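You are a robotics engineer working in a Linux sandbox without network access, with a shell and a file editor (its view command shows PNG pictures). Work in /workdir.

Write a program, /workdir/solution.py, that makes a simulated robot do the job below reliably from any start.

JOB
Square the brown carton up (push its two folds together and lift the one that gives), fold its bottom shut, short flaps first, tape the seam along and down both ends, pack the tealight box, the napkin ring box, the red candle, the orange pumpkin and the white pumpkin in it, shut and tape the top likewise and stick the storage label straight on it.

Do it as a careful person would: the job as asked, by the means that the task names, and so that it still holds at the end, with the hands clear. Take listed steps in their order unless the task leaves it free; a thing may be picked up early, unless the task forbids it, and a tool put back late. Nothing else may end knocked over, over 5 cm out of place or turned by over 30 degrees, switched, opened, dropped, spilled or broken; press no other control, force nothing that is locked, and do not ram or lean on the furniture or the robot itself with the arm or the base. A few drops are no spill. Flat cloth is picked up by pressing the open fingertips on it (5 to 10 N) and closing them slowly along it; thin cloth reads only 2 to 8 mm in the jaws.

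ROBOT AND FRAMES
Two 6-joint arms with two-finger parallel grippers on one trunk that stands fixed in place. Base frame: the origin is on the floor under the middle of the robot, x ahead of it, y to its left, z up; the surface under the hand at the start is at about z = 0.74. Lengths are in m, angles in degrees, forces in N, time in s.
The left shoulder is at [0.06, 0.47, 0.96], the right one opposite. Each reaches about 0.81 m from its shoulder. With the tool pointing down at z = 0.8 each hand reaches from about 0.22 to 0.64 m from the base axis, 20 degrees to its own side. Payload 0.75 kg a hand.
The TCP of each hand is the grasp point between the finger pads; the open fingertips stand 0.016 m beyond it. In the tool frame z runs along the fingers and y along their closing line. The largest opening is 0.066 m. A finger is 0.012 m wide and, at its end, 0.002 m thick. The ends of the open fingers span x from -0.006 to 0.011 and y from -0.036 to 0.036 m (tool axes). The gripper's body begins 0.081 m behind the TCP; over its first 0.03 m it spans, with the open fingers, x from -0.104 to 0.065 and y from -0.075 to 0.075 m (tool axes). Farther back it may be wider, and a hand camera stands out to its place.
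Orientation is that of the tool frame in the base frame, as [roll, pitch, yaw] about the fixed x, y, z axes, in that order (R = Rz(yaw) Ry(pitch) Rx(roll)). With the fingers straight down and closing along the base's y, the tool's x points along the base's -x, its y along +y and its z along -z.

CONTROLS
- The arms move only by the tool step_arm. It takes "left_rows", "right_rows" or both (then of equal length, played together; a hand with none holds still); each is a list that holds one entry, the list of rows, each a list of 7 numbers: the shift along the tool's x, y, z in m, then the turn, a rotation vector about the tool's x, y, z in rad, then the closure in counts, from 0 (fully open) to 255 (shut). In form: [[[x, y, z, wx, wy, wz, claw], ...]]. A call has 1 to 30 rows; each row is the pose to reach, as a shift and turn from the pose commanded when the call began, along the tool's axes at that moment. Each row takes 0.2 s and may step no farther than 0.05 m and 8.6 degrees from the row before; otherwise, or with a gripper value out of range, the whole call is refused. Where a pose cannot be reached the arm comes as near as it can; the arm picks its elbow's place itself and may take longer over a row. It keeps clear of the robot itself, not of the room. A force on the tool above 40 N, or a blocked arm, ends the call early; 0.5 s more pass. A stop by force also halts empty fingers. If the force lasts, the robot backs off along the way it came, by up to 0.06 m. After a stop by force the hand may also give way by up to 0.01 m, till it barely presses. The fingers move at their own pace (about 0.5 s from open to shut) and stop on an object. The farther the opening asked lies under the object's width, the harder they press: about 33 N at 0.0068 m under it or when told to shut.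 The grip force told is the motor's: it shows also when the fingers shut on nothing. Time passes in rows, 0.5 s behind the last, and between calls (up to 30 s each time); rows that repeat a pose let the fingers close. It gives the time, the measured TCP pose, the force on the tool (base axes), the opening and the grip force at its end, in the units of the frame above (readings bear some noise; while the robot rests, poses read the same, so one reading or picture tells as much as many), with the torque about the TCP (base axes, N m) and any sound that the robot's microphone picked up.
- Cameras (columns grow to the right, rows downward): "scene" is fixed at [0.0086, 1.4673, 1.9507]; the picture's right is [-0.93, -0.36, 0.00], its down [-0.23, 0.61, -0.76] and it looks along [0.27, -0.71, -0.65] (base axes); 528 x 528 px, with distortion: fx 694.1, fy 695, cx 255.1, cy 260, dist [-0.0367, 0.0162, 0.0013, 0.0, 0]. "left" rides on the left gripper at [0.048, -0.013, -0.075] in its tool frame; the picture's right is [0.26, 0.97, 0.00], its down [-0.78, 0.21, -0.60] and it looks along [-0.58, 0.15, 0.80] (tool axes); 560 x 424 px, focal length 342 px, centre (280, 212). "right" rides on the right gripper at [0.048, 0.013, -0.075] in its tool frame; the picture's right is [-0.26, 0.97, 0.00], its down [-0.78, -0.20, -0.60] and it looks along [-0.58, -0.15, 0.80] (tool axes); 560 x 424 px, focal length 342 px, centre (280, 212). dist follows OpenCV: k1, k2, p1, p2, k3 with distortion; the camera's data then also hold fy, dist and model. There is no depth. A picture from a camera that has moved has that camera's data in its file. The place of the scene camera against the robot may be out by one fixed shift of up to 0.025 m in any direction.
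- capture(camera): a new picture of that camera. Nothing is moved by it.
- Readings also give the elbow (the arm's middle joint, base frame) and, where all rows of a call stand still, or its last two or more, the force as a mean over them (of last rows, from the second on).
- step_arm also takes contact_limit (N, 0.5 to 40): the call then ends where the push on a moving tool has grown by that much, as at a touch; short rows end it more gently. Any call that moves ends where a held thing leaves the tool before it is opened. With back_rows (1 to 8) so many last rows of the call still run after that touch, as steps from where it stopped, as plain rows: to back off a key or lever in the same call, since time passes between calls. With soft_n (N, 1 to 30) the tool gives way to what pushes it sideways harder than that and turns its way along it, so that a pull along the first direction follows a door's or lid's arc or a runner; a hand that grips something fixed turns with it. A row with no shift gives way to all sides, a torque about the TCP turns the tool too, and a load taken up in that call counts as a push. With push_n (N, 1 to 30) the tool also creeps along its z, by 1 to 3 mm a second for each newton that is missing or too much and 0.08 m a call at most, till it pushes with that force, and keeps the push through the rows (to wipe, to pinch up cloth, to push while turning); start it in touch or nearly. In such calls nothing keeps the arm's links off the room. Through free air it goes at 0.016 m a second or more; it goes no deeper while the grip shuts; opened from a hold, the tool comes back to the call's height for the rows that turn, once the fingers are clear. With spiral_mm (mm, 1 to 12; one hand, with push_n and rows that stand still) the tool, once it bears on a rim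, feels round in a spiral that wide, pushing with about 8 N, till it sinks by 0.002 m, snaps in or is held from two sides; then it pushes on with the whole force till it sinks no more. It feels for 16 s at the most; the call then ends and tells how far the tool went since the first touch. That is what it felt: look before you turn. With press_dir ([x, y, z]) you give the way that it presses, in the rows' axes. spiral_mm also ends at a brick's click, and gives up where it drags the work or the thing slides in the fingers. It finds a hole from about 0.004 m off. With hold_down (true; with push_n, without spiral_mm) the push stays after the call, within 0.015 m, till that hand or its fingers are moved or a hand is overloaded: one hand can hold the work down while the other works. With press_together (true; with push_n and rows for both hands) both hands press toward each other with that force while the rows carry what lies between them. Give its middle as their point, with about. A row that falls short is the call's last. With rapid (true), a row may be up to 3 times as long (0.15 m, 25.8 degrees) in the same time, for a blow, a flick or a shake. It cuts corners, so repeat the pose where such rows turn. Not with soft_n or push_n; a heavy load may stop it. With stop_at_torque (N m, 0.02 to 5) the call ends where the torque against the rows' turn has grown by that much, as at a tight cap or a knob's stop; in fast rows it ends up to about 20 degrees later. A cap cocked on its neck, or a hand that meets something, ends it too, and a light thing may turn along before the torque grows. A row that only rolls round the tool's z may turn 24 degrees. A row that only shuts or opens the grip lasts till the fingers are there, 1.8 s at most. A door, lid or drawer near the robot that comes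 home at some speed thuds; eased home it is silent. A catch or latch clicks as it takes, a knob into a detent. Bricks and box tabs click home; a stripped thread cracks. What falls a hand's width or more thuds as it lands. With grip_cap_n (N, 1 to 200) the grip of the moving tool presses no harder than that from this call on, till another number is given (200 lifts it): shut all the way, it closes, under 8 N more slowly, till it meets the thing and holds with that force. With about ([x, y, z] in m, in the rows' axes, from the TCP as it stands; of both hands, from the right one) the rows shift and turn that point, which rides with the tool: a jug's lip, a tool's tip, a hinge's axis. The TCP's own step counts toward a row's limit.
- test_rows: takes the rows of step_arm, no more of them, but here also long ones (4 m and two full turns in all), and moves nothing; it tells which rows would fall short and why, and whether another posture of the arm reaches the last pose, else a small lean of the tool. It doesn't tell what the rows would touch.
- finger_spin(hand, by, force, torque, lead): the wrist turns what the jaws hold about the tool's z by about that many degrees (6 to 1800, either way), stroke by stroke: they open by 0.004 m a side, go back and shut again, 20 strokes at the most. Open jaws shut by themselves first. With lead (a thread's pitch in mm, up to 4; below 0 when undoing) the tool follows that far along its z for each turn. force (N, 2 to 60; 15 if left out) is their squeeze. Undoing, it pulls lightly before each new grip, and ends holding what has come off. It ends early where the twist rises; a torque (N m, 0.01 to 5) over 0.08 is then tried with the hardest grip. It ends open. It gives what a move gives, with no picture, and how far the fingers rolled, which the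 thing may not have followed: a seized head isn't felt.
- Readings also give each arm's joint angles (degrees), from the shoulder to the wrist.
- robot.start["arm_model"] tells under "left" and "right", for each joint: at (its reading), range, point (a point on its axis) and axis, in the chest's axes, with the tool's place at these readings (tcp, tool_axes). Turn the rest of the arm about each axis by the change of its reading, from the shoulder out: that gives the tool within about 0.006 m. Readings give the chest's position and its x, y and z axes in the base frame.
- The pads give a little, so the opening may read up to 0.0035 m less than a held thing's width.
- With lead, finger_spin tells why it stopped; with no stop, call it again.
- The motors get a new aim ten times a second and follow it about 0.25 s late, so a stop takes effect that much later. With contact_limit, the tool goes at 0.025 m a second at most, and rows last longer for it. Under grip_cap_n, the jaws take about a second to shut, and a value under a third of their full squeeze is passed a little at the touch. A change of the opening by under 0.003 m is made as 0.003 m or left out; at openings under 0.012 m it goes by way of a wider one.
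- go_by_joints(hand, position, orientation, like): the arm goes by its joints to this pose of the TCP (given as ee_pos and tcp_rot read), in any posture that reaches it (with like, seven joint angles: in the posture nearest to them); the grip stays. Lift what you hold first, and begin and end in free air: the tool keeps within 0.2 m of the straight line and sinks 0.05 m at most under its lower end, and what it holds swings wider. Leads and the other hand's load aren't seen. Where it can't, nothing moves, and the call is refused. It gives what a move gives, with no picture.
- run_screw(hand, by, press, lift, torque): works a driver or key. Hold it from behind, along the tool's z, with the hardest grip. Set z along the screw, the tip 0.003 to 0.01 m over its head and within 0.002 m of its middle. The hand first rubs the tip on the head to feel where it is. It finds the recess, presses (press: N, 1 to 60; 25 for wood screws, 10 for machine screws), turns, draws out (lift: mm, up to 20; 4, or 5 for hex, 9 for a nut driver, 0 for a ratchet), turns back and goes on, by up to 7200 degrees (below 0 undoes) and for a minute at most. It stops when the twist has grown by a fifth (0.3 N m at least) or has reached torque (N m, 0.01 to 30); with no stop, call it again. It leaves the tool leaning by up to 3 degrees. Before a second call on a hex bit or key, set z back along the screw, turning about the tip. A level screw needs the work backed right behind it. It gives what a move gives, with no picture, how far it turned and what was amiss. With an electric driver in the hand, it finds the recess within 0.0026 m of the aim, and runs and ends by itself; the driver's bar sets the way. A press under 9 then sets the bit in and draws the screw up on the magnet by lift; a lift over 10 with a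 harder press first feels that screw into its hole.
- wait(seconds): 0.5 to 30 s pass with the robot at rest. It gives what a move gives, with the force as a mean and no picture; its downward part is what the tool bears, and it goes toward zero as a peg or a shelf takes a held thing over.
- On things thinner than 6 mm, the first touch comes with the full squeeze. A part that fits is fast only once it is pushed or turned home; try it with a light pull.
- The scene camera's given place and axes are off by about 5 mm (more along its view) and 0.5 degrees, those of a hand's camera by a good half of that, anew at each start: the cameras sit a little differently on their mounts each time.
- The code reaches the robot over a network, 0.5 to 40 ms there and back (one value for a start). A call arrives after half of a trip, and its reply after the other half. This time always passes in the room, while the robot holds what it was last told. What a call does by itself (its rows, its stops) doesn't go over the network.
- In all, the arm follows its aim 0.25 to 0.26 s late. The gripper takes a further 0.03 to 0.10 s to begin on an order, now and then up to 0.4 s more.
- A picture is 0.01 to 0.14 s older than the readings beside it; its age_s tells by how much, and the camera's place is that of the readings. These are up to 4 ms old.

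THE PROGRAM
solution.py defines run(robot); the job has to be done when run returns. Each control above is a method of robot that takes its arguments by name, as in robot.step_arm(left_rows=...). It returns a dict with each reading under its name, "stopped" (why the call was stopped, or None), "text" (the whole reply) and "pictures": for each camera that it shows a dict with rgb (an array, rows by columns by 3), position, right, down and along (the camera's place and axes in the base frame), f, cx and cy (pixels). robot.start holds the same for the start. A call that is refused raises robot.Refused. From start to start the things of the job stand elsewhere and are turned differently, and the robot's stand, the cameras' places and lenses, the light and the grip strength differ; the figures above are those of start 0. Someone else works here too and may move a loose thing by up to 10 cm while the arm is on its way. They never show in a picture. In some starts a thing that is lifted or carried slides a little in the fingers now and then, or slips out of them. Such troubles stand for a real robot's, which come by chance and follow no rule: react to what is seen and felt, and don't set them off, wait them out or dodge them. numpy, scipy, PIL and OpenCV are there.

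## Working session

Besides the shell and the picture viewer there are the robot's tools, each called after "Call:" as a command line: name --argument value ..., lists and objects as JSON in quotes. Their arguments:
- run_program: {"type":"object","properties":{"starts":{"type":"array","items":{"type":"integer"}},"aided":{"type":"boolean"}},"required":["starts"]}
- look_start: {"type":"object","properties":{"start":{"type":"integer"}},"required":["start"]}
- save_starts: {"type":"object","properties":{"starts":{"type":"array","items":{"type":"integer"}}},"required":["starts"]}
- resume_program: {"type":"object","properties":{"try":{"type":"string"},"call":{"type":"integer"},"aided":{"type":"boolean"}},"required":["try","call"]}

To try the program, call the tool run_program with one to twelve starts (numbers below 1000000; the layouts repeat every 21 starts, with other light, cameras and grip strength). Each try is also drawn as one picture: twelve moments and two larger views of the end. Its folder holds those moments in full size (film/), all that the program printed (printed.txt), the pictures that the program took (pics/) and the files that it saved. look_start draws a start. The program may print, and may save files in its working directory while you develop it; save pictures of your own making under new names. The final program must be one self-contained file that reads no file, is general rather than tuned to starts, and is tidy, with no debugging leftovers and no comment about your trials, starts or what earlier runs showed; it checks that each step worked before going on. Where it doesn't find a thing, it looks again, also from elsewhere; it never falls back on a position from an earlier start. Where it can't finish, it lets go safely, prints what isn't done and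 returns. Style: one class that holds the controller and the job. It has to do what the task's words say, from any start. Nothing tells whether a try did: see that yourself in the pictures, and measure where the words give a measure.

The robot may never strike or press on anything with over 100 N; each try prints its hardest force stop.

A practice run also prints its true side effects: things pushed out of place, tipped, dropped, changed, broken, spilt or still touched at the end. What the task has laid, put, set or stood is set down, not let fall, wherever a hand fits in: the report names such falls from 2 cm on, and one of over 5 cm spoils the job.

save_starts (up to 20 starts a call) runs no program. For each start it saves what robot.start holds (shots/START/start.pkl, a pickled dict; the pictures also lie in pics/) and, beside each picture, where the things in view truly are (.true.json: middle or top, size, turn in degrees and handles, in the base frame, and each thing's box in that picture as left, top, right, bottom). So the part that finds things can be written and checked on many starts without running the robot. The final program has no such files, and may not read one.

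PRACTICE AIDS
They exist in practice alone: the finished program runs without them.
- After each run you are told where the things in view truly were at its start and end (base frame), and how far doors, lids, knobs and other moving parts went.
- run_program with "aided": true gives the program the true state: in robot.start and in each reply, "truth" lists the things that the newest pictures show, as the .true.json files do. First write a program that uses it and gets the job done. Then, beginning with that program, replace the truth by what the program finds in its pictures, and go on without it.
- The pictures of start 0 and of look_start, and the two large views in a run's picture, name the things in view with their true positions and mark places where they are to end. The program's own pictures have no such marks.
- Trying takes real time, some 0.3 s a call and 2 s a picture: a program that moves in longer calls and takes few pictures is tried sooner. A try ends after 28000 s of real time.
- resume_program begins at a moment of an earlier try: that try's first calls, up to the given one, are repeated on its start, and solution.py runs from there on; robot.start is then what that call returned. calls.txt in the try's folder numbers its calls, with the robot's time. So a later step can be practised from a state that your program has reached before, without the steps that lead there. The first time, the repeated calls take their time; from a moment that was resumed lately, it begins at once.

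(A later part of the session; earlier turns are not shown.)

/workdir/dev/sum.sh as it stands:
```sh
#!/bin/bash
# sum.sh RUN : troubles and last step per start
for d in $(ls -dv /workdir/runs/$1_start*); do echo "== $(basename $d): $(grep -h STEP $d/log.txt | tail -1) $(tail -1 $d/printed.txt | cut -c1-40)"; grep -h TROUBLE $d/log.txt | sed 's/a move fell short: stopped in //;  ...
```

```bash
cd /workdir; cat src/00_head.py src/10_ctrl.py
```

```text
"""Erect, tape, pack, close and label a carton with two arms."""
import itertools
import re
from types import SimpleNamespace

import cv2
import numpy as np
from scipy import ndimage
from scipy.spatial.transform import Rotation

HANDS = ("left", "right")
SIDE = {"left": -1.0, "right": 1.0}
OTHER = {"left": "right", "right": "left"}
TABLE = 0.74
X, Y, Z = np.eye(3)

# The arms: links, joint ranges and how their soft servos trail a command.
SHOULDER = {"left": np.array([0.06, 0.47, 0.96]), "right": np.array([0.06, -0.47, 0.96])}
UPPER_ARM = np.array([0.0595, 0.0, 0.3])
FOREARM = 0.3
WRIST_TO_TCP = 0.1997
TIP = 0.016
JOINT_RANGE = np.radians([[-175, 175], [-104, 70], [2, 178], [-175, 175], [-105, 126], [-175, 175]])
STIFFNESS = np.array([43.0, 265.0, 227.0, 78.0, 37.0, 10.4])
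SAG_PER_NM = np.radians([0.0, 0.149, 0.156, 0.65, 0.3, 2.8])
FRICTION = np.radians([0.1, 0.116, 0.42, 0.12, 0.19, 0.2])
FRICTION_PER_NM = np.radians([0.0, 0.093, 0.0, 0.0, 0.0, 0.0])
SWEEP = np.array([1.0, 1.0, 1.0, 0.3, 0.3, 0.1])
MOST_LAG = 0.047
MOST_LIFT = 11.2
ROW_TIME = 0.2
OPEN, SHUT = 0, 255

# The hand behind its fingers, as blocks in the tool frame: rail, two cameras and wrist.
HAND_BLOCKS = [((-0.02, -0.077, -0.095), (0.02, 0.077, -0.07)), ((0.02, -0.03, -0.1), (0.065, 0.03, -0.07)),
               ((-0.115, -0.03, -0.135), (-0.02, 0.03, -0.088)), ((-0.04, -0.04, -0.23), (0.04, 0.04, -0.095))]

# The carton: from its middle to the long and short walls and to their creases; its flaps and card.
HALF = (0.087, 0.122)
CREASE = (0.056, 0.052)
FLAP = 0.0855
CARD = 0.004
FLOOR = 0.008
TOP, END = CREASE[0] + CARD / 2, HALF[1] + CARD / 2

# The folds of the flat carton, from the middle of its lower long wall, and the spots of the hands that bear on them.
FOLD = {"left": 0.12, "right": -0.29}
FOLD_TIP = {"left": np.array([-0.005, 0.0, TIP]), "right": np.array([0.002, -0.012, TIP])}
FOLD_JAWS = {"left": 0.066, "right": 0.024}
FINGER_BACK = np.array([0.002, 0.015, TIP - 0.03])

# Where the carton best stands; for each kind of work, the hand that has to reach farthest, the place about the
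# carton's foot to which it takes its wrist, and how far from the shoulder that may be, and how much this matters.
WORK_PLACE = np.array([0.38, -0.02])
FAR_WRISTS = {"packing": ("left", (0, 0.03, 0.3), 0.572, 2.5), "folding": ("right", (0.01, -0.35, 0.14), 0.575, 1),
              "taping": ("right", (-0.2, 0.29, 0.3), 0.545, 1)}

# Shares of a model's edges that are found in the pictures when it fits well, and at the least.
GOOD_FIT, FAIR_FIT = 0.46, 0.41

# Joint angles (degrees) at which a hand rests, without and with the gun, and from which it looks over the table.
REST, GUN_REST = (10, -15, 105, 0, 90, 10), (42, -9, 106, 77, -30, -75)
SURVEY = [(20, 5, 95, 0, 95, 20), (0, 15, 100, 65, 75, 20), (25, 30, 50, 50, 70, 105), (45, 10, 65, 10, 85, 140),
          (45, 10, 90, -25, 115, -35), (30, 25, 60, -35, 100, -55), (50, 15, 80, -55, 55, -100),
          (35, -10, 120, -50, 75, -80), (35, -15, 105, 5, 105, -10)]

TRIES = 4


class Unfinished(Exception):
    """A step of the job could not be done."""


def closure(width):
    """The gripper's counts for an opening."""
    return 255 * (1 - width / 0.066)


def unit(v):
    v = np.asarray(v, float)
    return v / np.linalg.norm(v, axis=-1, keepdims=True)


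def turn(axis, degrees):
    """Rotation matrix about an axis."""
    return cv2.Rodrigues(np.asarray(axis, float) * np.radians(degrees))[0]


def pose(position=(0, 0, 0), rotation=None):
    out = np.eye(4)
    out[:3, 3] = position
    if rotation is not None:
        out[:3, :3] = rotation
    return out


def inverse(frame):
    return pose(-frame[:3, :3].T @ frame[:3, 3], frame[:3, :3].T)


def apply(frame, points):
    return np.asarray(points, float) @ frame[:3, :3].T + frame[:3, 3]


def rotvec(rotation):
    return Rotation.from_matrix(rotation).as_rotvec()


def blend(a, b, share):
    """The pose a share of the way from a to b."""
    swing = cv2.Rodrigues(rotvec(a[:3, :3].T @ b[:3, :3]) * share)[0]
    return pose(a[:3, 3] + share * (b[:3, 3] - a[:3, 3]), a[:3, :3] @ swing)


def gap(a, b):
    """Distance (m) and angle (degrees) between two poses."""
    return (np.linalg.norm(a[:3, 3] - b[:3, 3]),
            np.degrees(np.linalg.norm(rotvec(a[:3, :3].T @ b[:3, :3]))))


def aim(along, jaws):
    """Tool rotation with the fingers along one direction and closing as nearly as can be along another."""
    z = unit(along)
    x = unit(np.cross(jaws, z))
    return np.column_stack([x, np.cross(z, x), z])


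def at_tip(point, rotation, tip=TIP * Z):
    """Tool pose that puts the middle between the fingertips, or another spot of the tool, at a point."""
    return pose(np.asarray(point, float) - rotation @ tip, rotation)


def arm_chain(hand, q):
    """Points and axes of the six joints, and the tool's pose."""
    s, deg = SIDE[hand], np.degrees(q)
    r1 = turn(Z, s * deg[0])
    r2 = r1 @ turn(Y, deg[1])
    r3 = r2 @ turn(Y, deg[2])
    r4 = r3 @ turn(Z, s * deg[3])
    r5 = r4 @ turn(Y, deg[4])
    shoulder = SHOULDER[hand]
    elbow = shoulder + r2 @ UPPER_ARM
    wrist = elbow + FOREARM * r3[:, 2]
    points = np.array([shoulder, shoulder, elbow, wrist, wrist, wrist])
    axes = np.array([s * Z, r1[:, 1], r1[:, 1], s * r3[:, 2], r4[:, 1], s * r5[:, 2]])
    return points, axes, pose(wrist + WRIST_TO_TCP * r5[:, 2], r5 @ turn(Z, s * deg[5]))


def arm_postures(hand, tool):
    """The two sets of joint angles that give a tool pose, and how far inside its reach the wrist is."""
    s = SIDE[hand]
    w = tool[:3, 3] - WRIST_TO_TCP * tool[:3, 2] - SHOULDER[hand]
    upper, crook = np.linalg.norm(UPPER_ARM), np.arctan2(UPPER_ARM[0], UPPER_ARM[2])
    bend = np.arccos(np.clip((w @ w - upper ** 2 - FOREARM ** 2) / (2 * upper * FOREARM), -1, 1))
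    q1 = np.arctan2(w[1], w[0])
    q2 = (np.arctan2(np.hypot(w[0], w[1]), w[2]) - crook
          - np.arctan2(FOREARM * np.sin(bend), upper + FOREARM * np.cos(bend)))
    q3 = bend + crook
    rest = (turn(Z, np.degrees(q1)) @ turn(Y, np.degrees(q2 + q3))).T @ tool[:3, :3]
    postures = []
    for flip in (1, -1):
        q4 = np.arctan2(flip * rest[1, 2], flip * rest[0, 2])
        q5 = flip * np.arccos(np.clip(rest[2, 2], -1, 1))
        roll = (turn(Z, np.degrees(q4)) @ turn(Y, np.degrees(q5))).T @ rest
        postures.append(np.array([s * q1, q2, q3, s * q4, q5, s * np.arctan2(roll[1, 0], roll[0, 0])]))
    return postures, upper + FOREARM - np.linalg.norm(w)


def nearest_posture(hand, tool, near):
    postures, spare = arm_postures(hand, tool)
    return min(postures, key=lambda q: np.abs(q - near).sum()), spare


def in_range(q, margin=0.0):
    return bool((q > JOINT_RANGE[:, 0] + margin).all() and (q < JOINT_RANGE[:, 1] - margin).all())


def stages(route, pace):
    """Postures in even steps along a route of postures, without its first."""
    steps = []
    for start, end in zip(route, route[1:]):
        change = np.abs(end - start)
        count = max(change.sum() / 0.33, change @ [0.6, 0.6, 0.4, 0.15, 0.2, 0.0] / 0.08) / pace
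        steps += list(np.linspace(start, end, int(count) + 2)[1:])
    return steps


def levers(hand, q, point):
    """How a point of the tool moves with each joint."""
    points, axes, tool = arm_chain(hand, q)
    return np.cross(axes, apply(tool, point) - points)


def weight_torques(hand, q, load=None):
    """Torque of the links' weight, and of a load (mass, place in the tool frame), at each joint."""
    points, axes, tool = arm_chain(hand, q)
    masses = [(0.79, points[1] + 0.69 * (points[2] - points[1]), 2),
              (0.73, points[2] + 0.625 * (points[3] - points[2]), 3),
              (0.75, apply(tool, [-0.008, 0.0, -0.105]), 6)]
    if load is not None:
        masses.append((load[0], apply(tool, load[1]), 6))
    torques = np.zeros(6)
    for mass, place, joints in masses:
        lever = place - points[:joints]
        torques[:joints] += 9.81 * mass * (axes[:joints, 1] * lever[:, 0] - axes[:joints, 0] * lever[:, 1])
    return torques


def camera_mount(hand):
    """Nominal pose of a hand's camera in its tool frame."""
    s = SIDE[hand]
    return pose([0.048, 0.0136 * s, -0.0748], aim([-0.5768, -0.1525 * s, 0.8025], [-0.7757, -0.2057 * s, -0.5966]))


def small_motion(shift, swing):
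    return pose(shift, cv2.Rodrigues(np.asarray(swing, float))[0])


def robust_step(misses, x, width):
    """One step of a fit of values x, each expected within about one of zero, that discounts misses beyond a width."""
    miss = misses(x)
    slope = np.column_stack([(misses(x + 1e-3 * e) - miss) / 1e-3 for e in np.eye(len(x))])
    weight = 0.5 / (1 + (miss / width) ** 2) ** 2 / width ** 2
    return x - np.linalg.solve(slope.T @ (slope * weight[:, None]) + np.eye(len(x)), slope.T @ (weight * miss) + x)


def project(view, points):
    """Pixels at which points show in a view, and their depths."""
    local = apply(inverse(view.frame), points)
    depth = local[..., 2]
    flat = local[..., :2] / np.maximum(depth, 1e-3)[..., None]
    return flat * view.f + view.centre, depth


def sight(view, pixels):
    """Unit rays through pixels, in the camera's axes."""
    flat = (np.asarray(pixels, float) - view.centre) / view.f
    return unit(np.concatenate([flat, np.ones_like(flat[..., :1])], axis=-1))


def block_points(low, high, step=0.008):
    """Points all over the faces of an upright block."""
    grid = np.stack(np.meshgrid(*[np.linspace(a, b, int(np.ceil((b - a) / step)) + 1) for a, b in zip(low, high)]), -1)
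    grid = grid.reshape(-1, 3)
    return grid[(np.isclose(grid, low) | np.isclose(grid, high)).any(1)]


def block(frame, low, high):
    """A solid: the frame at its middle and its half sizes."""
    low, high = np.asarray(low, float), np.asarray(high, float)
    return frame @ pose((low + high) / 2), (high - low) / 2


def clearance(points, solids, enough=0.05):
    """Least distance from points to solids, up to what is enough; below zero where a point lies inside one.

    A solid with only two half sizes is an upright cylinder.
    """
    least = enough
    low, high = points.min(0), points.max(0)
    for frame, half in solids:
        if np.linalg.norm(np.clip(frame[:3, 3], low, high) - frame[:3, 3]) > np.linalg.norm(half) + max(least, 0):
            continue
        local = (points - frame[:3, 3]) @ frame[:3, :3]
        if len(half) == 2:
            local = np.column_stack([np.hypot(local[:, 0], local[:, 1]), local[:, 2]])
        beyond = np.abs(local) - half
        beyond = beyond[(beyond < least).all(1)]
        if len(beyond):
            least = min(least, (np.linalg.norm(np.maximum(beyond, 0), axis=1) + np.minimum(beyond.max(1), 0)).min())
    return least


def finger_points(width):
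    """Points on the two tapering fingers, in the tool frame."""
    back, across, outer, side = np.reshape(np.meshgrid(np.arange(0, 0.088, 0.007), (-1, 0, 1), (0, 1), (-1, 1)), (4, -1))
    wide, thick = np.interp(back, [0, 0.056], [0.006, 0.027]), np.interp(back, [0, 0.056], [0.003, 0.025])
    return np.column_stack([0.002 + across * wide, side * (width / 2 + outer * thick), TIP - back])


HAND_POINTS = np.vstack([block_points(low, high, 0.016) for low, high in HAND_BLOCKS])


def carton_at(frame, skew=0.0, upper=(0, 0, 0, 0), lower=(0, 0, 0, 0)):
    """A state of the carton: y runs along its seam, z toward its upper flaps, and sides count from +x round z."""
    return SimpleNamespace(frame=frame, skew=skew, upper=np.array(upper, float), lower=np.array(lower, float))


def altered(record, **changes):
    return SimpleNamespace(**{**vars(record), **changes})


def lying_carton(floor, opening):
    """The carton lying on a long wall, whose middle is floor, and opened by so many degrees."""
    middle = CARD * Z + turn(X, 90 - opening) @ Z * (HALF[0] - CARD / 2)
    return carton_at(floor @ pose(middle, turn(Y, -90)), opening - 90)


def wall_frame(carton, side):
    """Frame in the middle of a wall, with x out of it."""
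    inner = turn(Z, 90 * side + carton.skew * (1 - side % 2)) @ X * (HALF[side % 2] - CARD / 2)
    return carton.frame @ pose(inner, turn(Z, 90 * side + carton.skew * (side % 2))) @ pose(X * CARD / 2)


def flap_frame(carton, side, angle, end=1):
    """Frame on a flap's crease, with z along the flap and x out of its outer face."""
    return wall_frame(carton, side) @ pose(rotation=turn(X, 90 - 90 * end)) @ pose(CREASE[side % 2] * Z, turn(Y, -angle))


def carton_solids(carton):
    """The four walls, four upper and four lower flaps."""
    sizes = [np.array([CARD / 2, HALF[1 - side % 2] - CARD / 2, CREASE[side % 2]]) for side in range(4)]
    solids = [(wall_frame(carton, side), size) for side, size in enumerate(sizes)]
    for end, angles in ((1, carton.upper), (-1, carton.lower)):
        solids += [(flap_frame(carton, side, angle, end) @ pose(Z * FLAP / 2), np.array([CARD / 2, sizes[side][1] - 0.002, FLAP / 2]))
                   for side, angle in enumerate(angles)]
    return solids


def hidden(eye, points, solids):
    """Which points are hidden from an eye by solids."""
    out = np.zeros(len(points), bool)
    for frame, half in solids:
        start, way = apply(inverse(frame), eye), (points - eye) @ frame[:3, :3] + 1e-12
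        shares = np.sort([(half - 0.0003 - start) / way, (0.0003 - half - start) / way], axis=0)
        out |= np.maximum(shares[0].max(1), 0) < np.minimum(shares[1].min(1), 1)
    return out


def along_lines(vertices, lines, step):
    """Spots at even steps along lines between vertices: the line of each, and its share of the way."""
    counts = np.round(np.linalg.norm(vertices[lines[:, 0]] - vertices[lines[:, 1]], axis=1) / step).astype(int)
    return np.repeat(lines, counts, axis=0), np.concatenate([(np.arange(count) + 0.5) / count for count in counts])[:, None]


def corners(low, high):
    return np.array(list(itertools.product(*zip(low, high))))


def lathe(profile, middle=(0, 0)):
    """Points on a round body, given by radii and heights."""
    return np.array([(middle[0] + radius * np.cos(a), middle[1] + radius * np.sin(a), height)
                     for radius, height in profile for a in np.arange(24) * np.pi / 12])


FOOTPRINT = block_points([-0.09, -0.125, 0.03], [0.09, 0.125, 0.03], 0.02)
BLOCK_EDGES = np.array([(k, k | bit) for k in range(8) for bit in (1, 2, 4) if not k & bit])

# Colours against the table's, in logs: red over green, blue over green, and green from darkest to lightest.
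COLOURS = {"wood": [(0.02, -0.04, -1.2, 0.4), (-0.07, 0.1, -1.2, 0.5), (0.1, -0.13, -1.2, -0.1), (0.18, -0.13, -1.5, -0.4),
                    (-0.15, 0.17, 0.0, 0.5), (-0.12, 0.27, 0.1, 0.6)],
           "other": [(0.2, 0.2, -1.0, 0.1), (-0.28, 0.43, -3.0, -0.4), (-0.05, 0.28, -3.0, -1.0)],
           "green": [(-0.95, 0.08, -0.6, 0.3), (-0.7, 0.15, -1.2, 0.5), (-0.5, 0.0, -1.8, -0.3)],
           "blue": [(-0.62, 0.86, -1.2, 0.3), (-0.48, 0.7, -0.5, 0.5), (-0.36, 0.7, -1.8, -0.7)],
           "red": [(0.95, 0.25, -2.0, -0.3), (0.7, 0.15, -2.0, -0.9), (0.5, 0.39, -1.5, 0.0)],
< truncated lines 356-407 >
...2 + (blue - green - b) ** 2 + (green - np.clip(green, dark, light)) ** 2 for r, b, dark, light in samples]
        fits[name] = np.exp(-np.min(distance, axis=0) / 0.015) + 1e-30
    total = sum(fits.values())
    return {name: (fit / total).astype(np.float32) for name, fit in fits.items()}


def shown_parts(name, frame):
    """The coloured parts of a thing that show as it lies."""
    return GUN_FROM_BELOW if name == GUN and frame[2, 2] < -0.95 else SHAPES[name]


def thing_solids(name, frame):
    """Solids round a loose thing."""
    solids = []
    for _, points in SHAPES[name]:
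        middle, half = block(frame, points.min(0), points.max(0))
        solids.append((middle, half if len(points) == 8 else half[1:]))
    if name == GUN:
        solids[1] = block(frame, [0.17, -0.03, -0.028], [0.225, 0.02, 0.025])
        solids.append((frame @ pose([0.236, -0.026, 0]), np.array([0.021, 0.028])))
    return solids


class CartonPacker:
    """Drives the two arms through the job."""

    def __init__(self, robot):
        self.robot = robot
        self.dice = np.random.default_rng(0)
        self.things = {}
        self.fixtures = [block(np.eye(4), [-0.3, -0.6, 0], [0.17, 0.6, 0.835])]
        self.fixtures += [(pose(shoulder - 0.06 * Z), np.array([0.09, 0.11])) for shoulder in SHOULDER.values()]
        self.heard = ""
        self.carton = None
        self.guesses = []
        self.packed = {}
        self.gun_place = None
        self.gun_out = False
        self.taped = False
        self.label_aside = None
        self.bare = np.ones(len(TAPE_SPOTS), bool)
        self.troubles = 0
        self.table_edge = 0.2
        self.arms = {}
        for hand in HANDS:
            q = np.radians(np.delete(robot.start[f"{hand}_joint angles"], 2))
            self.arms[hand] = SimpleNamespace(
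                read=q, goal=q, asked=q, sent=None, lean=np.zeros(6), trim=np.zeros(6), claw=OPEN, load=None,
                push=np.zeros(3), point=TIP * Z, holds=None, grip=None, wood=None,
                offsets=np.zeros(6), base=np.eye(4), mount=camera_mount(hand), width=0.066, force=np.zeros(3))
        self.note(robot.start)

    # ---------------------------------------------------------------- the controller

    def note(self, reply):
        """Take over the readings of a reply."""
        self.reply = reply
        self.heard += " ".join(line for line in reply["text"].splitlines() if line.startswith("heard"))
        for hand, arm in self.arms.items():
            rotation = Rotation.from_euler("xyz", reply[f"{hand}_tcp_rot"], degrees=True).as_matrix()
            told = np.radians(np.delete(reply[f"{hand}_joint angles"], 2))
            fine = nearest_posture(hand, pose(reply[f"{hand}_ee_pos"], rotation), told)[0]
            arm.read = fine if np.abs(fine - told).max() < 0.004 else told
            arm.width = reply[f"{hand}_width"]
            arm.force = np.array(reply[f"{hand}_force"])
        return reply

    def tool_at(self, hand, q):
        """True pose of the tool at these joint readings."""
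        arm = self.arms[hand]
        return arm.base @ arm_chain(hand, q + arm.offsets)[2]

    def tool(self, hand):
        return self.tool_at(hand, self.arms[hand].read)

    def goal(self, hand):
        return self.tool_at(hand, self.arms[hand].goal)

    def postures(self, hand, tool, margin=0.03):
        """Joint readings at which the tool truly has a pose."""
        arm = self.arms[hand]
        postures, spare = arm_postures(hand, inverse(arm.base) @ tool)
        return [q - arm.offsets for q in postures if spare > margin / 5 and in_range(q - arm.offsets, margin)]

    def posture(self, hand, tool, near, margin=0.01):
        """Joint readings, close to given ones, at which the tool has a pose.

        The tool may lean a little aside: where the wrist is nearly straight, so that the forearm need not spin round,
        and where the shoulder cannot raise the arm.
        """
        arm = self.arms[hand]
        wanted, last = inverse(arm.base) @ tool, near + arm.offsets
        q, spare = nearest_posture(hand, wanted, last)
        free = np.ones(6)
        play = np.arcsin(min(1, np.interp(abs(q[4]), [0.2, 0.42], [0.15, 0]) / (abs(q[4]) + 1e-6)))
        if play:
            q, free[3] = q + np.clip((last - q)[3], -play, play) * np.array([0, 0, 0, 1, 0, -1]), 0
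        if q[1] < last[1] and self.stalls(hand, near):
            q[1], free[1] = last[1], 0
        for _ in range(0 if free.all() else 5):
            _, axes, now = arm_chain(hand, q)
            miss = np.r_[apply(wanted, arm.point) - apply(now, arm.point), 0.01 * rotvec(wanted[:3, :3] @ now[:3, :3].T)]
            q += np.linalg.lstsq(np.hstack([levers(hand, q, arm.point), 0.01 * axes]).T * free, miss, rcond=None)[0]
        if spare < margin / 5 or not in_range(q - arm.offsets, margin):
            raise Unfinished(f"the {hand} hand cannot reach {np.round(tool[:3, 3], 3)}")
        return q - arm.offsets

    def stalls(self, hand, q):
        """Whether an arm and its load are stretched too far out for the shoulder to raise them."""
        return self.arms[hand].load is not None and weight_torques(hand, q, self.arms[hand].load)[1] > MOST_LIFT

    def command(self, hand, q):
        """The pose to ask for so that the soft joints, with their sag and friction, arrive at q."""
        arm = self.arms[hand]
        arm.lean = np.clip(arm.lean + (q - arm.goal) / np.radians(0.08), -1, 1)
        arm.goal = q
        torques = weight_torques(hand, q, arm.load)
        lead = (FRICTION + FRICTION_PER_NM * np.abs(torques)) * arm.lean - SAG_PER_NM * torques
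        strain = levers(hand, q, arm.point) @ arm.push / STIFFNESS
        lead += strain / max(1, np.linalg.norm(strain @ levers(hand, q, TIP * Z)) / MOST_LAG)
        arm.asked = q + lead + arm.trim
        return arm_chain(hand, arm.asked)[2]

    def jump(self, hand, q):
        """Go to a posture by an absolute command, which also pins down what the robot was last told."""
        arm = self.arms[hand]
        asked = self.command(hand, q)
        self.note(self.robot.go_by_joints(
            hand=hand, position=asked[:3, 3].tolist(), like=np.degrees(np.insert(q, 2, 0)).tolist(),
            orientation=Rotation.from_matrix(asked[:3, :3]).as_euler("xyz", degrees=True).tolist()))
        arm.sent = asked

    def play(self, tracks, pushes=None, jolts=2, **options):
        """Run joint tracks (hand -> postures, one a row) together.

        pushes gives the forces that hands are to exert by the last row, and from then on.
        jolts is how often the move is taken up again after a stop by force at a hand that pushes on purpose.
        """
        count = max(len(track) for track in tracks.values())
        ramps = {hand: np.linspace(arm.push, (pushes or {}).get(hand, arm.push), count + 1)[1:] for hand, arm in self.arms.items()}
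        steps = {hand: np.pad(tracks.get(hand, [arm.goal]), ((0, count), (0, 0)), "edge")[:count] for hand, arm in self.arms.items()}
        for first in range(0, count, 30):
            rows = {f"{hand}_rows": [self.rows(hand, steps[hand][first:first + 30], ramps[hand][first:])] for hand in tracks}
            reply = self.note(self.robot.step_arm(**rows, rapid=True, **options))
            short = re.findall(r"(left|right) hand out of reach", reply["text"])
            if reply["stopped"] or any(np.abs(self.arms[hand].read - self.arms[hand].goal).max() > 0.6 for hand in short):
                self.relax()
                jolt = re.search(r"row (\d+) \((left|right) hand\): the force", reply["stopped"] or "")
                if not (jolts and jolt and ramps[jolt[2]].any()):
                    raise Unfinished(f"a move fell short: {reply['stopped'] or 'out of reach'}")
                row = first + int(jolt[1]) - 1
                self.play({hand: np.linspace(arm.goal, steps[hand][row], 5) for hand, arm in self.arms.items()},
                          {hand: ramps[hand][row] * (0.8 if hand == jolt[2] else 1) for hand in HANDS}, jolts - 1)
                return self.play({hand: steps[hand][row:] for hand in tracks}, pushes, jolts - 1, **options)
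            for hand in short:
                self.jump(hand, self.arms[hand].goal)

    def rows(self, hand, track, pushes):
        """The rows that lead a hand along a track while it exerts these forces."""
        arm, rows = self.arms[hand], []
        origin = inverse(arm.sent)
        for q, arm.push in zip(track, pushes):
            arm.sent = self.command(hand, q)
            step = origin @ arm.sent
            rows.append([*step[:3, 3].tolist(), *rotvec(step[:3, :3]).tolist(), arm.claw])
        return rows

    def relax(self):
        """Let both hands stay where they are, without pushing."""
        for hand, arm in self.arms.items():
            arm.goal, arm.lean, arm.push = arm.read, np.zeros(6), np.zeros(3)
            self.jump(hand, arm.read)

    def track(self, starts, paths, speed, spin, margin=0.01):
        """Joint tracks that lead the tools from postures along straight lines through poses, in step with each other."""
        last = {hand: self.tool_at(hand, q) for hand, q in starts.items()}
        tracks = {hand: [q] for hand, q in starts.items()}
        for k in range(max(len(path) for path in paths.values())):
            ends = {hand: path[min(k, len(path) - 1)] for hand, path in paths.items()}
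            time = max(np.max(np.divide(gap(last[hand], end), (speed, spin))) for hand, end in ends.items())
            done, shares = 0, list(np.linspace(1, 0, int(time / ROW_TIME - 1e-6) + 1, endpoint=False))
            while shares:
                row = {hand: self.posture(hand, blend(last[hand], end, shares[-1]), tracks[hand][-1], margin)
                       for hand, end in ends.items()}
                if all(np.abs(q - tracks[hand][-1]).max() < 0.28 for hand, q in row.items()):
                    done = shares.pop()
                    for hand, q in row.items():
                        tracks[hand].append(q)
                elif shares[-1] - done > 1e-4:
                    shares.append((shares[-1] + done) / 2)
                else:
                    raise Unfinished("a wrist cannot follow its way")
            last = ends
        return {hand: track[1:] for hand, track in tracks.items()}

    def move(self, speed=0.15, spin=50, exact=False, pushes=None, **paths):
        """Move hands through true tool poses, as in move(left=pose, right=[pose, pose])."""
        paths = {hand: [path] if isinstance(path, np.ndarray) else list(path) for hand, path in paths.items()}
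        self.play(self.track({hand: self.arms[hand].goal for hand in paths}, paths, speed, spin), pushes)
        if exact:
            self.settle(*paths)

    def swing(self, **routes):
        """Move hands through free air by turning their joints evenly from posture to posture."""
        tracks = {}
        for hand, route in routes.items():
            arm = self.arms[hand]
            arm.trim, arm.push = np.zeros(6), np.zeros(3)
            tracks[hand] = stages([arm.goal, *route], 0.5 if arm.holds else 1.0)
        self.play(tracks)

    def settle(self, *hands, tolerance=0.0015):
        """In free air, trim the command till the tools are where they are meant to be."""
        for _ in range(3):
            off = [hand for hand in hands
                   if gap(self.tool(hand), self.goal(hand))[0] > tolerance and not self.stalls(hand, self.arms[hand].goal)]
            if not off:
                return
            for hand in off:
                arm = self.arms[hand]
                error = arm.goal - arm.read
                arm.trim = arm.trim + np.clip(error, -0.03, 0.03) * np.where(error * arm.lean > 0, 0.9, 0.3)
                arm.lean = np.clip(arm.lean + error / np.radians(0.15), -1, 1)
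            self.play({hand: [self.arms[hand].goal] for hand in off})

    def claw(self, rows=3, cap=None, **closures):
        """Set grippers, as in claw(left=SHUT)."""
        for hand, closure in closures.items():
            self.arms[hand].claw = float(closure)
        options = {} if cap is None else {"grip_cap_n": cap}
        self.play({hand: [self.arms[hand].goal] * rows for hand in closures}, **options)

    def press(self, rows=3, **forces):
        """Change the forces that hands exert where they are, as in press(left=-5 * Z)."""
        self.play({hand: [self.arms[hand].goal] * rows for hand in forces}, forces)

    def feel(self, way, most, *hands):
        """Move hands along a way in small steps, till each is held back by what it touches."""
        def strain(hand):
            return np.array([(self.goal(hand) - self.tool(hand))[:3, 3] @ way, -self.arms[hand].force @ way])

        limits = {hand: strain(hand) + (0.01, 15) for hand in hands}
        for _ in range(int(most / 0.002)):
            before = {hand: strain(hand) for hand in hands}
            self.move(**{hand: self.shifted(hand, 0.002 * way) for hand in hands})
            hands = [hand for hand in hands if (strain(hand) < limits[hand]).all()]
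            limits.update({hand: strain(hand) + (0.0055, 12) for hand in hands if strain(hand)[0] < before[hand][0] + 0.0008})
            if not hands:
                return
        raise Unfinished(f"the {hands[0]} hand touches nothing")

    def felt(self, hand):
        """Force on a hand's working point, from how far its joints are pushed off their command."""
        arm = self.arms[hand]
        torques = weight_torques(hand, arm.read, arm.load)
        doubt = FRICTION + FRICTION_PER_NM * np.abs(torques)
        off = (arm.read - arm.asked - SAG_PER_NM * torques) / doubt
        give = levers(hand, arm.read, arm.point) / (STIFFNESS * doubt)[:, None]
        return np.linalg.solve(give.T @ give + np.eye(3) / 15 ** 2, give.T @ off)

    def arm_solids(self, hand, q=None):
        """Blocks round an arm, its hand and what it holds."""
        arm = self.arms[hand]
        joints, _, tool = arm_chain(hand, (arm.read if q is None else q) + arm.offsets)
        links = [block(pose(a, aim(b - a, np.cross(Z, joints[3] - joints[0]))), [-0.035, -0.035, -0.03], [0.035, 0.035, 0.32])
                 for a, b in (joints[1:3], joints[2:4])]
        fingers = [block(tool, [0.002 - wide, -arm.width / 2 - wide, TIP - far], [0.002 + wide, arm.width / 2 + wide, TIP - near])
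                   for near, far, wide in ((0, 0.02, 0.01), (0.02, 0.04, 0.018), (0.04, 0.086, 0.026))]
        return links + fingers + [block(tool, *ends) for ends in HAND_BLOCKS] + (
            thing_solids(arm.holds, tool @ arm.grip) if arm.holds else [])

    def shifted(self, hand, shift):
        return pose(shift) @ self.goal(hand)

    def pause(self, seconds):
        self.note(self.robot.wait(seconds=seconds))

    def tip(self, hand):
        """Where a hand's working point is."""
        return apply(self.tool(hand), self.arms[hand].point)
```

```bash
cd /workdir; cat src/20_calib.py; cd dev; N=20 ./sum.sh 095; ls ../runs/095_start14; cat ../runs/095_start14/printed.txt | head; tail -3 ../runs/095_start14/calls.txt; cat ../runs/095_start14/log.txt
```

```text
    # ---------------------------------------------------------------- cameras and calibration

    def look(self, hand):
        """A picture from a hand's camera, with the camera's true pose."""
        shot = self.robot.capture(camera=hand)["pictures"][hand]
        arm = self.arms[hand]
        told = pose(shot["position"], aim(shot["along"], shot["down"])) @ inverse(camera_mount(hand))
        q = nearest_posture(hand, told, arm.read)[0]
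        view = SimpleNamespace(hand=hand, q=q if np.abs(q - arm.read).max() < 0.03 else arm.read,
                               rgb=np.asarray(shot["rgb"], np.uint8), f=shot["f"], tints=None,
                               centre=np.array([shot["cx"], shot["cy"]]) - 0.5)
        view.frame = self.tool_at(hand, view.q) @ arm.mount
        view.clear = self.past_arms(view, self.tool_at(hand, view.q), arm.width, self.arm_solids(OTHER[hand])[:9])
        return view

    @staticmethod
    def past_arms(view, tool, width, solids):
        """The part of a hand's picture that its own fingers and some solids leave free."""
        fingers = finger_points(width)
        bodies = [apply(tool, fingers[side * fingers[:, 1] >= 0]) for side in (-1, 1)]
        bodies += [apply(frame, block_points(-half, half, 0.05)) for frame, half in solids]
        covered = np.zeros(view.rgb.shape[:2], np.uint8)
        for pixels, depth in [project(view, points) for points in bodies]:
            if (depth > 0.012).any():
                cv2.fillConvexPoly(covered, cv2.convexHull(pixels[depth > 0.012].astype(np.int32)), 1)
        return cv2.dilate(covered, np.ones((19, 19))) == 0

    def spots(self, view):
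        """Rays to the distinct spots of a view and their looks, both as pictured and as if seen from above."""
        sift = cv2.SIFT_create(700, contrastThreshold=0.01, enable_precise_upscale=True)
        above, places = self.top_view([view], pose([0.55, 0.0, TABLE + 0.03]), (0.4, 0.65), 0.001)
        rays, looks = [], []
        for picture, clear in ((np.log(view.rgb + 6.0), view.clear), (above, above[..., 0] > 1)):
            grey = np.clip(130 + 70 * (picture.mean(-1) - picture[clear].mean()), 0, 255).astype(np.uint8)
            keys, marks = sift.detectAndCompute(grey, cv2.erode(clear.astype(np.uint8), np.ones((13, 13))))
            if keys:
                pixels = np.array([key.pt for key in keys])
                if picture is above:
                    pixels = project(view, places[0, 0] + 0.001 * pixels @ [X, Y])[0]
                rays.append(sight(view, pixels))
                looks.append(np.sqrt(marks / marks.sum(1, keepdims=True)))
        return np.vstack(rays), np.vstack(looks)

    @staticmethod
    def tie_points(views, spots, slack):
        """Pairs of rays to the same spot from two views: (first view, second view, first ray, second ray)."""
        ties = []
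        for i, j in itertools.combinations(range(len(views)), 2):
            base = views[j].frame[:3, 3] - views[i].frame[:3, 3]
            a, b = spots[i][0] @ views[i].frame[:3, :3].T, spots[j][0] @ views[j].frame[:3, :3].T
            cosine = a @ b.T
            depth = ((a @ base)[:, None] - cosine * (b @ base)) / (1.000001 - cosine ** 2)
            height = views[i].frame[2, 3] + depth * a[:, 2:] - TABLE
            possible = (np.abs(np.cross(unit(base), a) @ b.T) < slack) & (np.abs(height - 0.11) < 0.13 + slack)
            unlike = np.where(possible, np.sqrt(np.maximum(2 - 2 * spots[i][1] @ spots[j][1].T, 0)), 1)
            best = unlike.argmin(1)
            rival = np.where(b[best] @ b.T < 0.9999, unlike, 1).min(1)
            sure = (unlike.min(1) < np.minimum(0.75 * rival, 0.33)) & (unlike.argmin(0)[best] == np.arange(len(best)))
            ties += [(i, j, spots[i][0][k], spots[j][0][best[k]]) for k in np.flatnonzero(sure)]
        return [np.array(column) for column in zip(*ties)]

    def set_calibration(self, values):
        for hand, v in zip(HANDS, values.reshape(2, -1)):
            arm = self.arms[hand]
            arm.offsets = v[:6]
            arm.mount = pose(v[6:9]) @ camera_mount(hand) @ small_motion(np.zeros(3), v[9:12])
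            arm.base = pose(SHOULDER[hand]) @ small_motion(v[12:15], [v[15], v[16], 0]) @ pose(-SHOULDER[hand])

    def calibrate(self, views):
        """Fit joint offsets and camera mounts so that all views agree on the spots that they share.

        The spots on the flat carton, whose height is known, settle the depth.
        """
        spots = [self.spots(view) for view in views]
        spread = np.tile(np.r_[np.radians([0.7, 0.4, 0.4, 3, 3, 3]), [0.002] * 3, np.radians([0.25] * 3),
                               [0.003] * 3, np.radians([0.2] * 2)], 2)

        def frames_at(x):
            self.set_calibration(x * spread)
            for view in views:
                view.frame = self.tool_at(view.hand, view.q) @ self.arms[view.hand].mount
            return np.array([view.frame for view in views])

        def sightings(x):
            frames = frames_at(x)[np.array(ties[:2])]
            eyes, rays = frames[..., :3, 3], np.einsum("knij,knj->kni", frames[..., :3, :3], ties[2:])
            return unit(eyes[1] - eyes[0]), rays, eyes + rays * (TABLE + 3 * CARD - eyes[..., 2:]) / rays[..., 2:]

        def misses(x):
            base, rays, hits = sightings(x)
            aside = (np.cross(*rays) * base).sum(1) / np.sqrt(2 - ((rays * base).sum(2) ** 2).sum(0))
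            return np.r_[aside, ((hits[1] - hits[0]) * base).sum(1)[on_card]] * views[0].f

        x, on_card = np.zeros(len(spread)), []
        for slack, widths in ((0.17, np.geomspace(30, 1, 14)), (0.015, np.geomspace(2, 0.6, 6))):
            frames_at(x)
            ties = self.tie_points(views, spots, slack)
            for width in widths:
                x = robust_step(misses, x, width)
        hits = sightings(x)[2]
        hits = apply(inverse(self.spot_flat_carton(views)), hits)
        on_card = (np.abs(hits[0] + 0.16 * Y) < [0.15, 0.12, 1]).all(1) & (np.linalg.norm(hits[1] - hits[0], axis=1) < 0.02)
        for width in np.geomspace(3, 0.6, 8):
            x = robust_step(misses, x, width)
        miss = misses(x)
        self.say("calibration", len(miss), (np.abs(miss) < 1).sum(), np.median(np.abs(miss)), on_card.sum())
        return (np.abs(miss) < 1).mean() > 0.5

    def survey(self):
        """Look over the table with both hands, in postures that bring out the errors of all joints."""
        views = []
        for hand in HANDS:
            self.jump(hand, np.radians(SURVEY[0]))
        for postures in zip(SURVEY, SURVEY[:1] + SURVEY[:0:-1]):
            self.swing(**{hand: [np.radians(q)] for hand, q in zip(HANDS, postures)})
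            self.pause(0.5)
            views += [self.look(hand) for hand in HANDS]
        if not self.calibrate(views):
            raise Unfinished("the arms could not be calibrated")
        return views

== 095_start7: [782 1298s] STEP rest The carton is packed, taped and labelled
== 095_start9: [772 1322s] STEP rest The carton is packed, taped and labelled
[711 1220s] 1 lay_label the fingers miss the label @ lay_label:2197 fetch_label:2154 grasp:1238
== 095_start10: [860 1406s] STEP let_go Not done: lay the label on; press the la
[518 831s] 1 fold_short_flaps2 the left hand has no reach for its fold @ fold_short_flaps:1607 begin:830 plan:102 plan:824
[755 1240s] 2 lay_label the label stays on its feeder @ lay_label:2197 fetch_label:2161
[791 1295s] 3 lay_label the label stays on its feeder @ lay_label:2197 fetch_label:2161
[825 1350s] 4 lay_label the label stays on its feeder @ lay_label:2197 fetch_label:2161
[858 1404s] 5 lay_label the label stays on its feeder @ lay_label:2197 fetch_label:2161
== 095_start11: [863 1446s] STEP rest The carton is packed, taped and labelled
[535 878s] 1 pack_white the carton is not where it was @ pack:2122 check_carton:1297
[546 907s] 2 pack_white the carton is not where it was @ pack:2122 check_carton:1297
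== 095_start12: [777 1312s] STEP rest The carton is packed, taped and labelled
[712 1207s] 1 lay_label the label stays on its feeder @ lay_label:2197 fetch_label:2161
== 095_start13: [835 1377s] STEP rest The carton is packed, taped and labelled
[378 619s] 1 pack_tealight the carton is not where it was @ pack:2122 check_carton:1297
[418 687s] 2 pack_napkin the carton is not where it was @ pack:2122 check_carton:1297
[432 714s] 3 pack_napkin the carton is not where it was @ pack:2122 check_carton:1297
== 095_start14: [0 0s] STEP take_stock 
== 095_start15: [939 1596s] STEP rest The carton is packed, taped and labelled
[179 284s] 1 fold_long_flaps the long flaps do not stay folded @ fold_long_flaps:1679
[221 375s] 2 fold_long_flaps the long flaps do not stay folded @ fold_long_flaps:1679
[548 949s] 3 pack_red row 4 (left hand): the held thing left the tool @ pack:2119 move:605 play:556
== 095_start17: [993 1596s] STEP rest The carton is packed, taped and labelled
[747 1205s] 1 seal2 the tape does not cover the seam and both ends @ seal:2254 check_tape:1916
[897 1454s] 2 lay_label the right hand has no room for its peel @ lay_label:2197 fetch_label:2150 come_to:1219 <lambda>:2150 begin:830 plan:102 plan:824
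[922 1493s] 3 lay_label the fingers miss the label @ lay_label:2197 fetch_label:2154 grasp:1238
== 095_start18: [790 1399s] STEP let_go Not done: tape the top and put the gun b
[95 134s] 1 square_up the carton does not stay square @ square_up:1443
[113 196s] 2 stand_up the carton is not where it was @ stand_up:1533 carry_carton:1513 check_carton:1297
[133 238s] 3 stand_up the carton is not where it was @ stand_up:1533 carry_carton:1513 check_carton:1297
[155 284s] 4 stand_up the carton is not between the hands @ stand_up:1533 carry_carton:1520
[212 385s] 5 fold_short_flaps the short flaps do not stay down @ fold_short_flaps:1619
[554 995s] 6 pack_orange the carton is not where it was @ pack:2122 check_carton:1297
[565 1022s] 7 pack_orange the carton is not where it was @ pack:2122 check_carton:1297
[625 1127s] 8 pack_white row 1 (left hand): the force on the tool passed its limit at 40 N @ pack:2128 release:1246 claw:637 play:556
[723 1293s] 9 seal2 row 25 (right hand): the held thing left the tool @ seal:2251 tape_seam:1829 ready_gun:1814 fetch_gun:1725 move:605 play:556
[762 1356s] 10 seal2 the right hand has no room for its dangle @ seal:2249 tidy_gun:1755 bring_gun_home:1782 come_to:1219 <lambda>:1782 begin:830 plan:102 plan:824
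[775 1376s] 11 seal2 the right hand has no reach for its dangle @ seal:2249 tidy_gun:1755 bring_gun_home:1782 come_to:1219 <lambda>:1782 begin:830 plan:102 plan:824
[788 1395s] 12 seal2 the right hand has no room for its dangle @ seal:2249 tidy_gun:1755 bring_gun_home:1782 come_to:1219 <lambda>:1782 begin:830 plan:102 plan:824
== 095_start19: [936 1526s] STEP rest The carton is packed, taped and labelled
[92 128s] 1 square_up the carton's fold slips from the fingers @ square_up:1426 bend:1399
[427 687s] 2 pack_tealight a move fell short: out of reach @ pack:2114 rest:836 travel:782 swing:616 play:556
[480 776s] 3 pack_napkin the carton is not where it was @ pack:2122 check_carton:1297
[588 955s] 4 pack_white the carton is not where it was @ pack:2122 check_carton:1297
[835 1374s] 5 lay_label the right hand has no room for its peel @ lay_label:2197 fetch_label:2150 come_to:1219 <lambda>:2150 begin:830 plan:102 plan:824
[861 1416s] 6 lay_label the fingers miss the label @ lay_label:2197 fetch_label:2154 grasp:1238
[871 1431s] 7 lay_label a move fell short: out of reach @ recover:2281 rest:836 travel:782 swing:616 play:556
== 095_start20: [787 1311s] STEP rest The carton is packed, taped and labelled
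[409 678s] 1 pack_napkin the carton is not where it was @ pack:2122 check_carton:1297
calls.txt
film
film.png
log.pk
log.txt
pics
printed.txt
solution.py
v
36 35.3 s wait
37 35.3 s capture
38 35.4 s capture
[0 0s] STEP take_stock
[38 35s] calibration 1501 1194 0.2198 186
```

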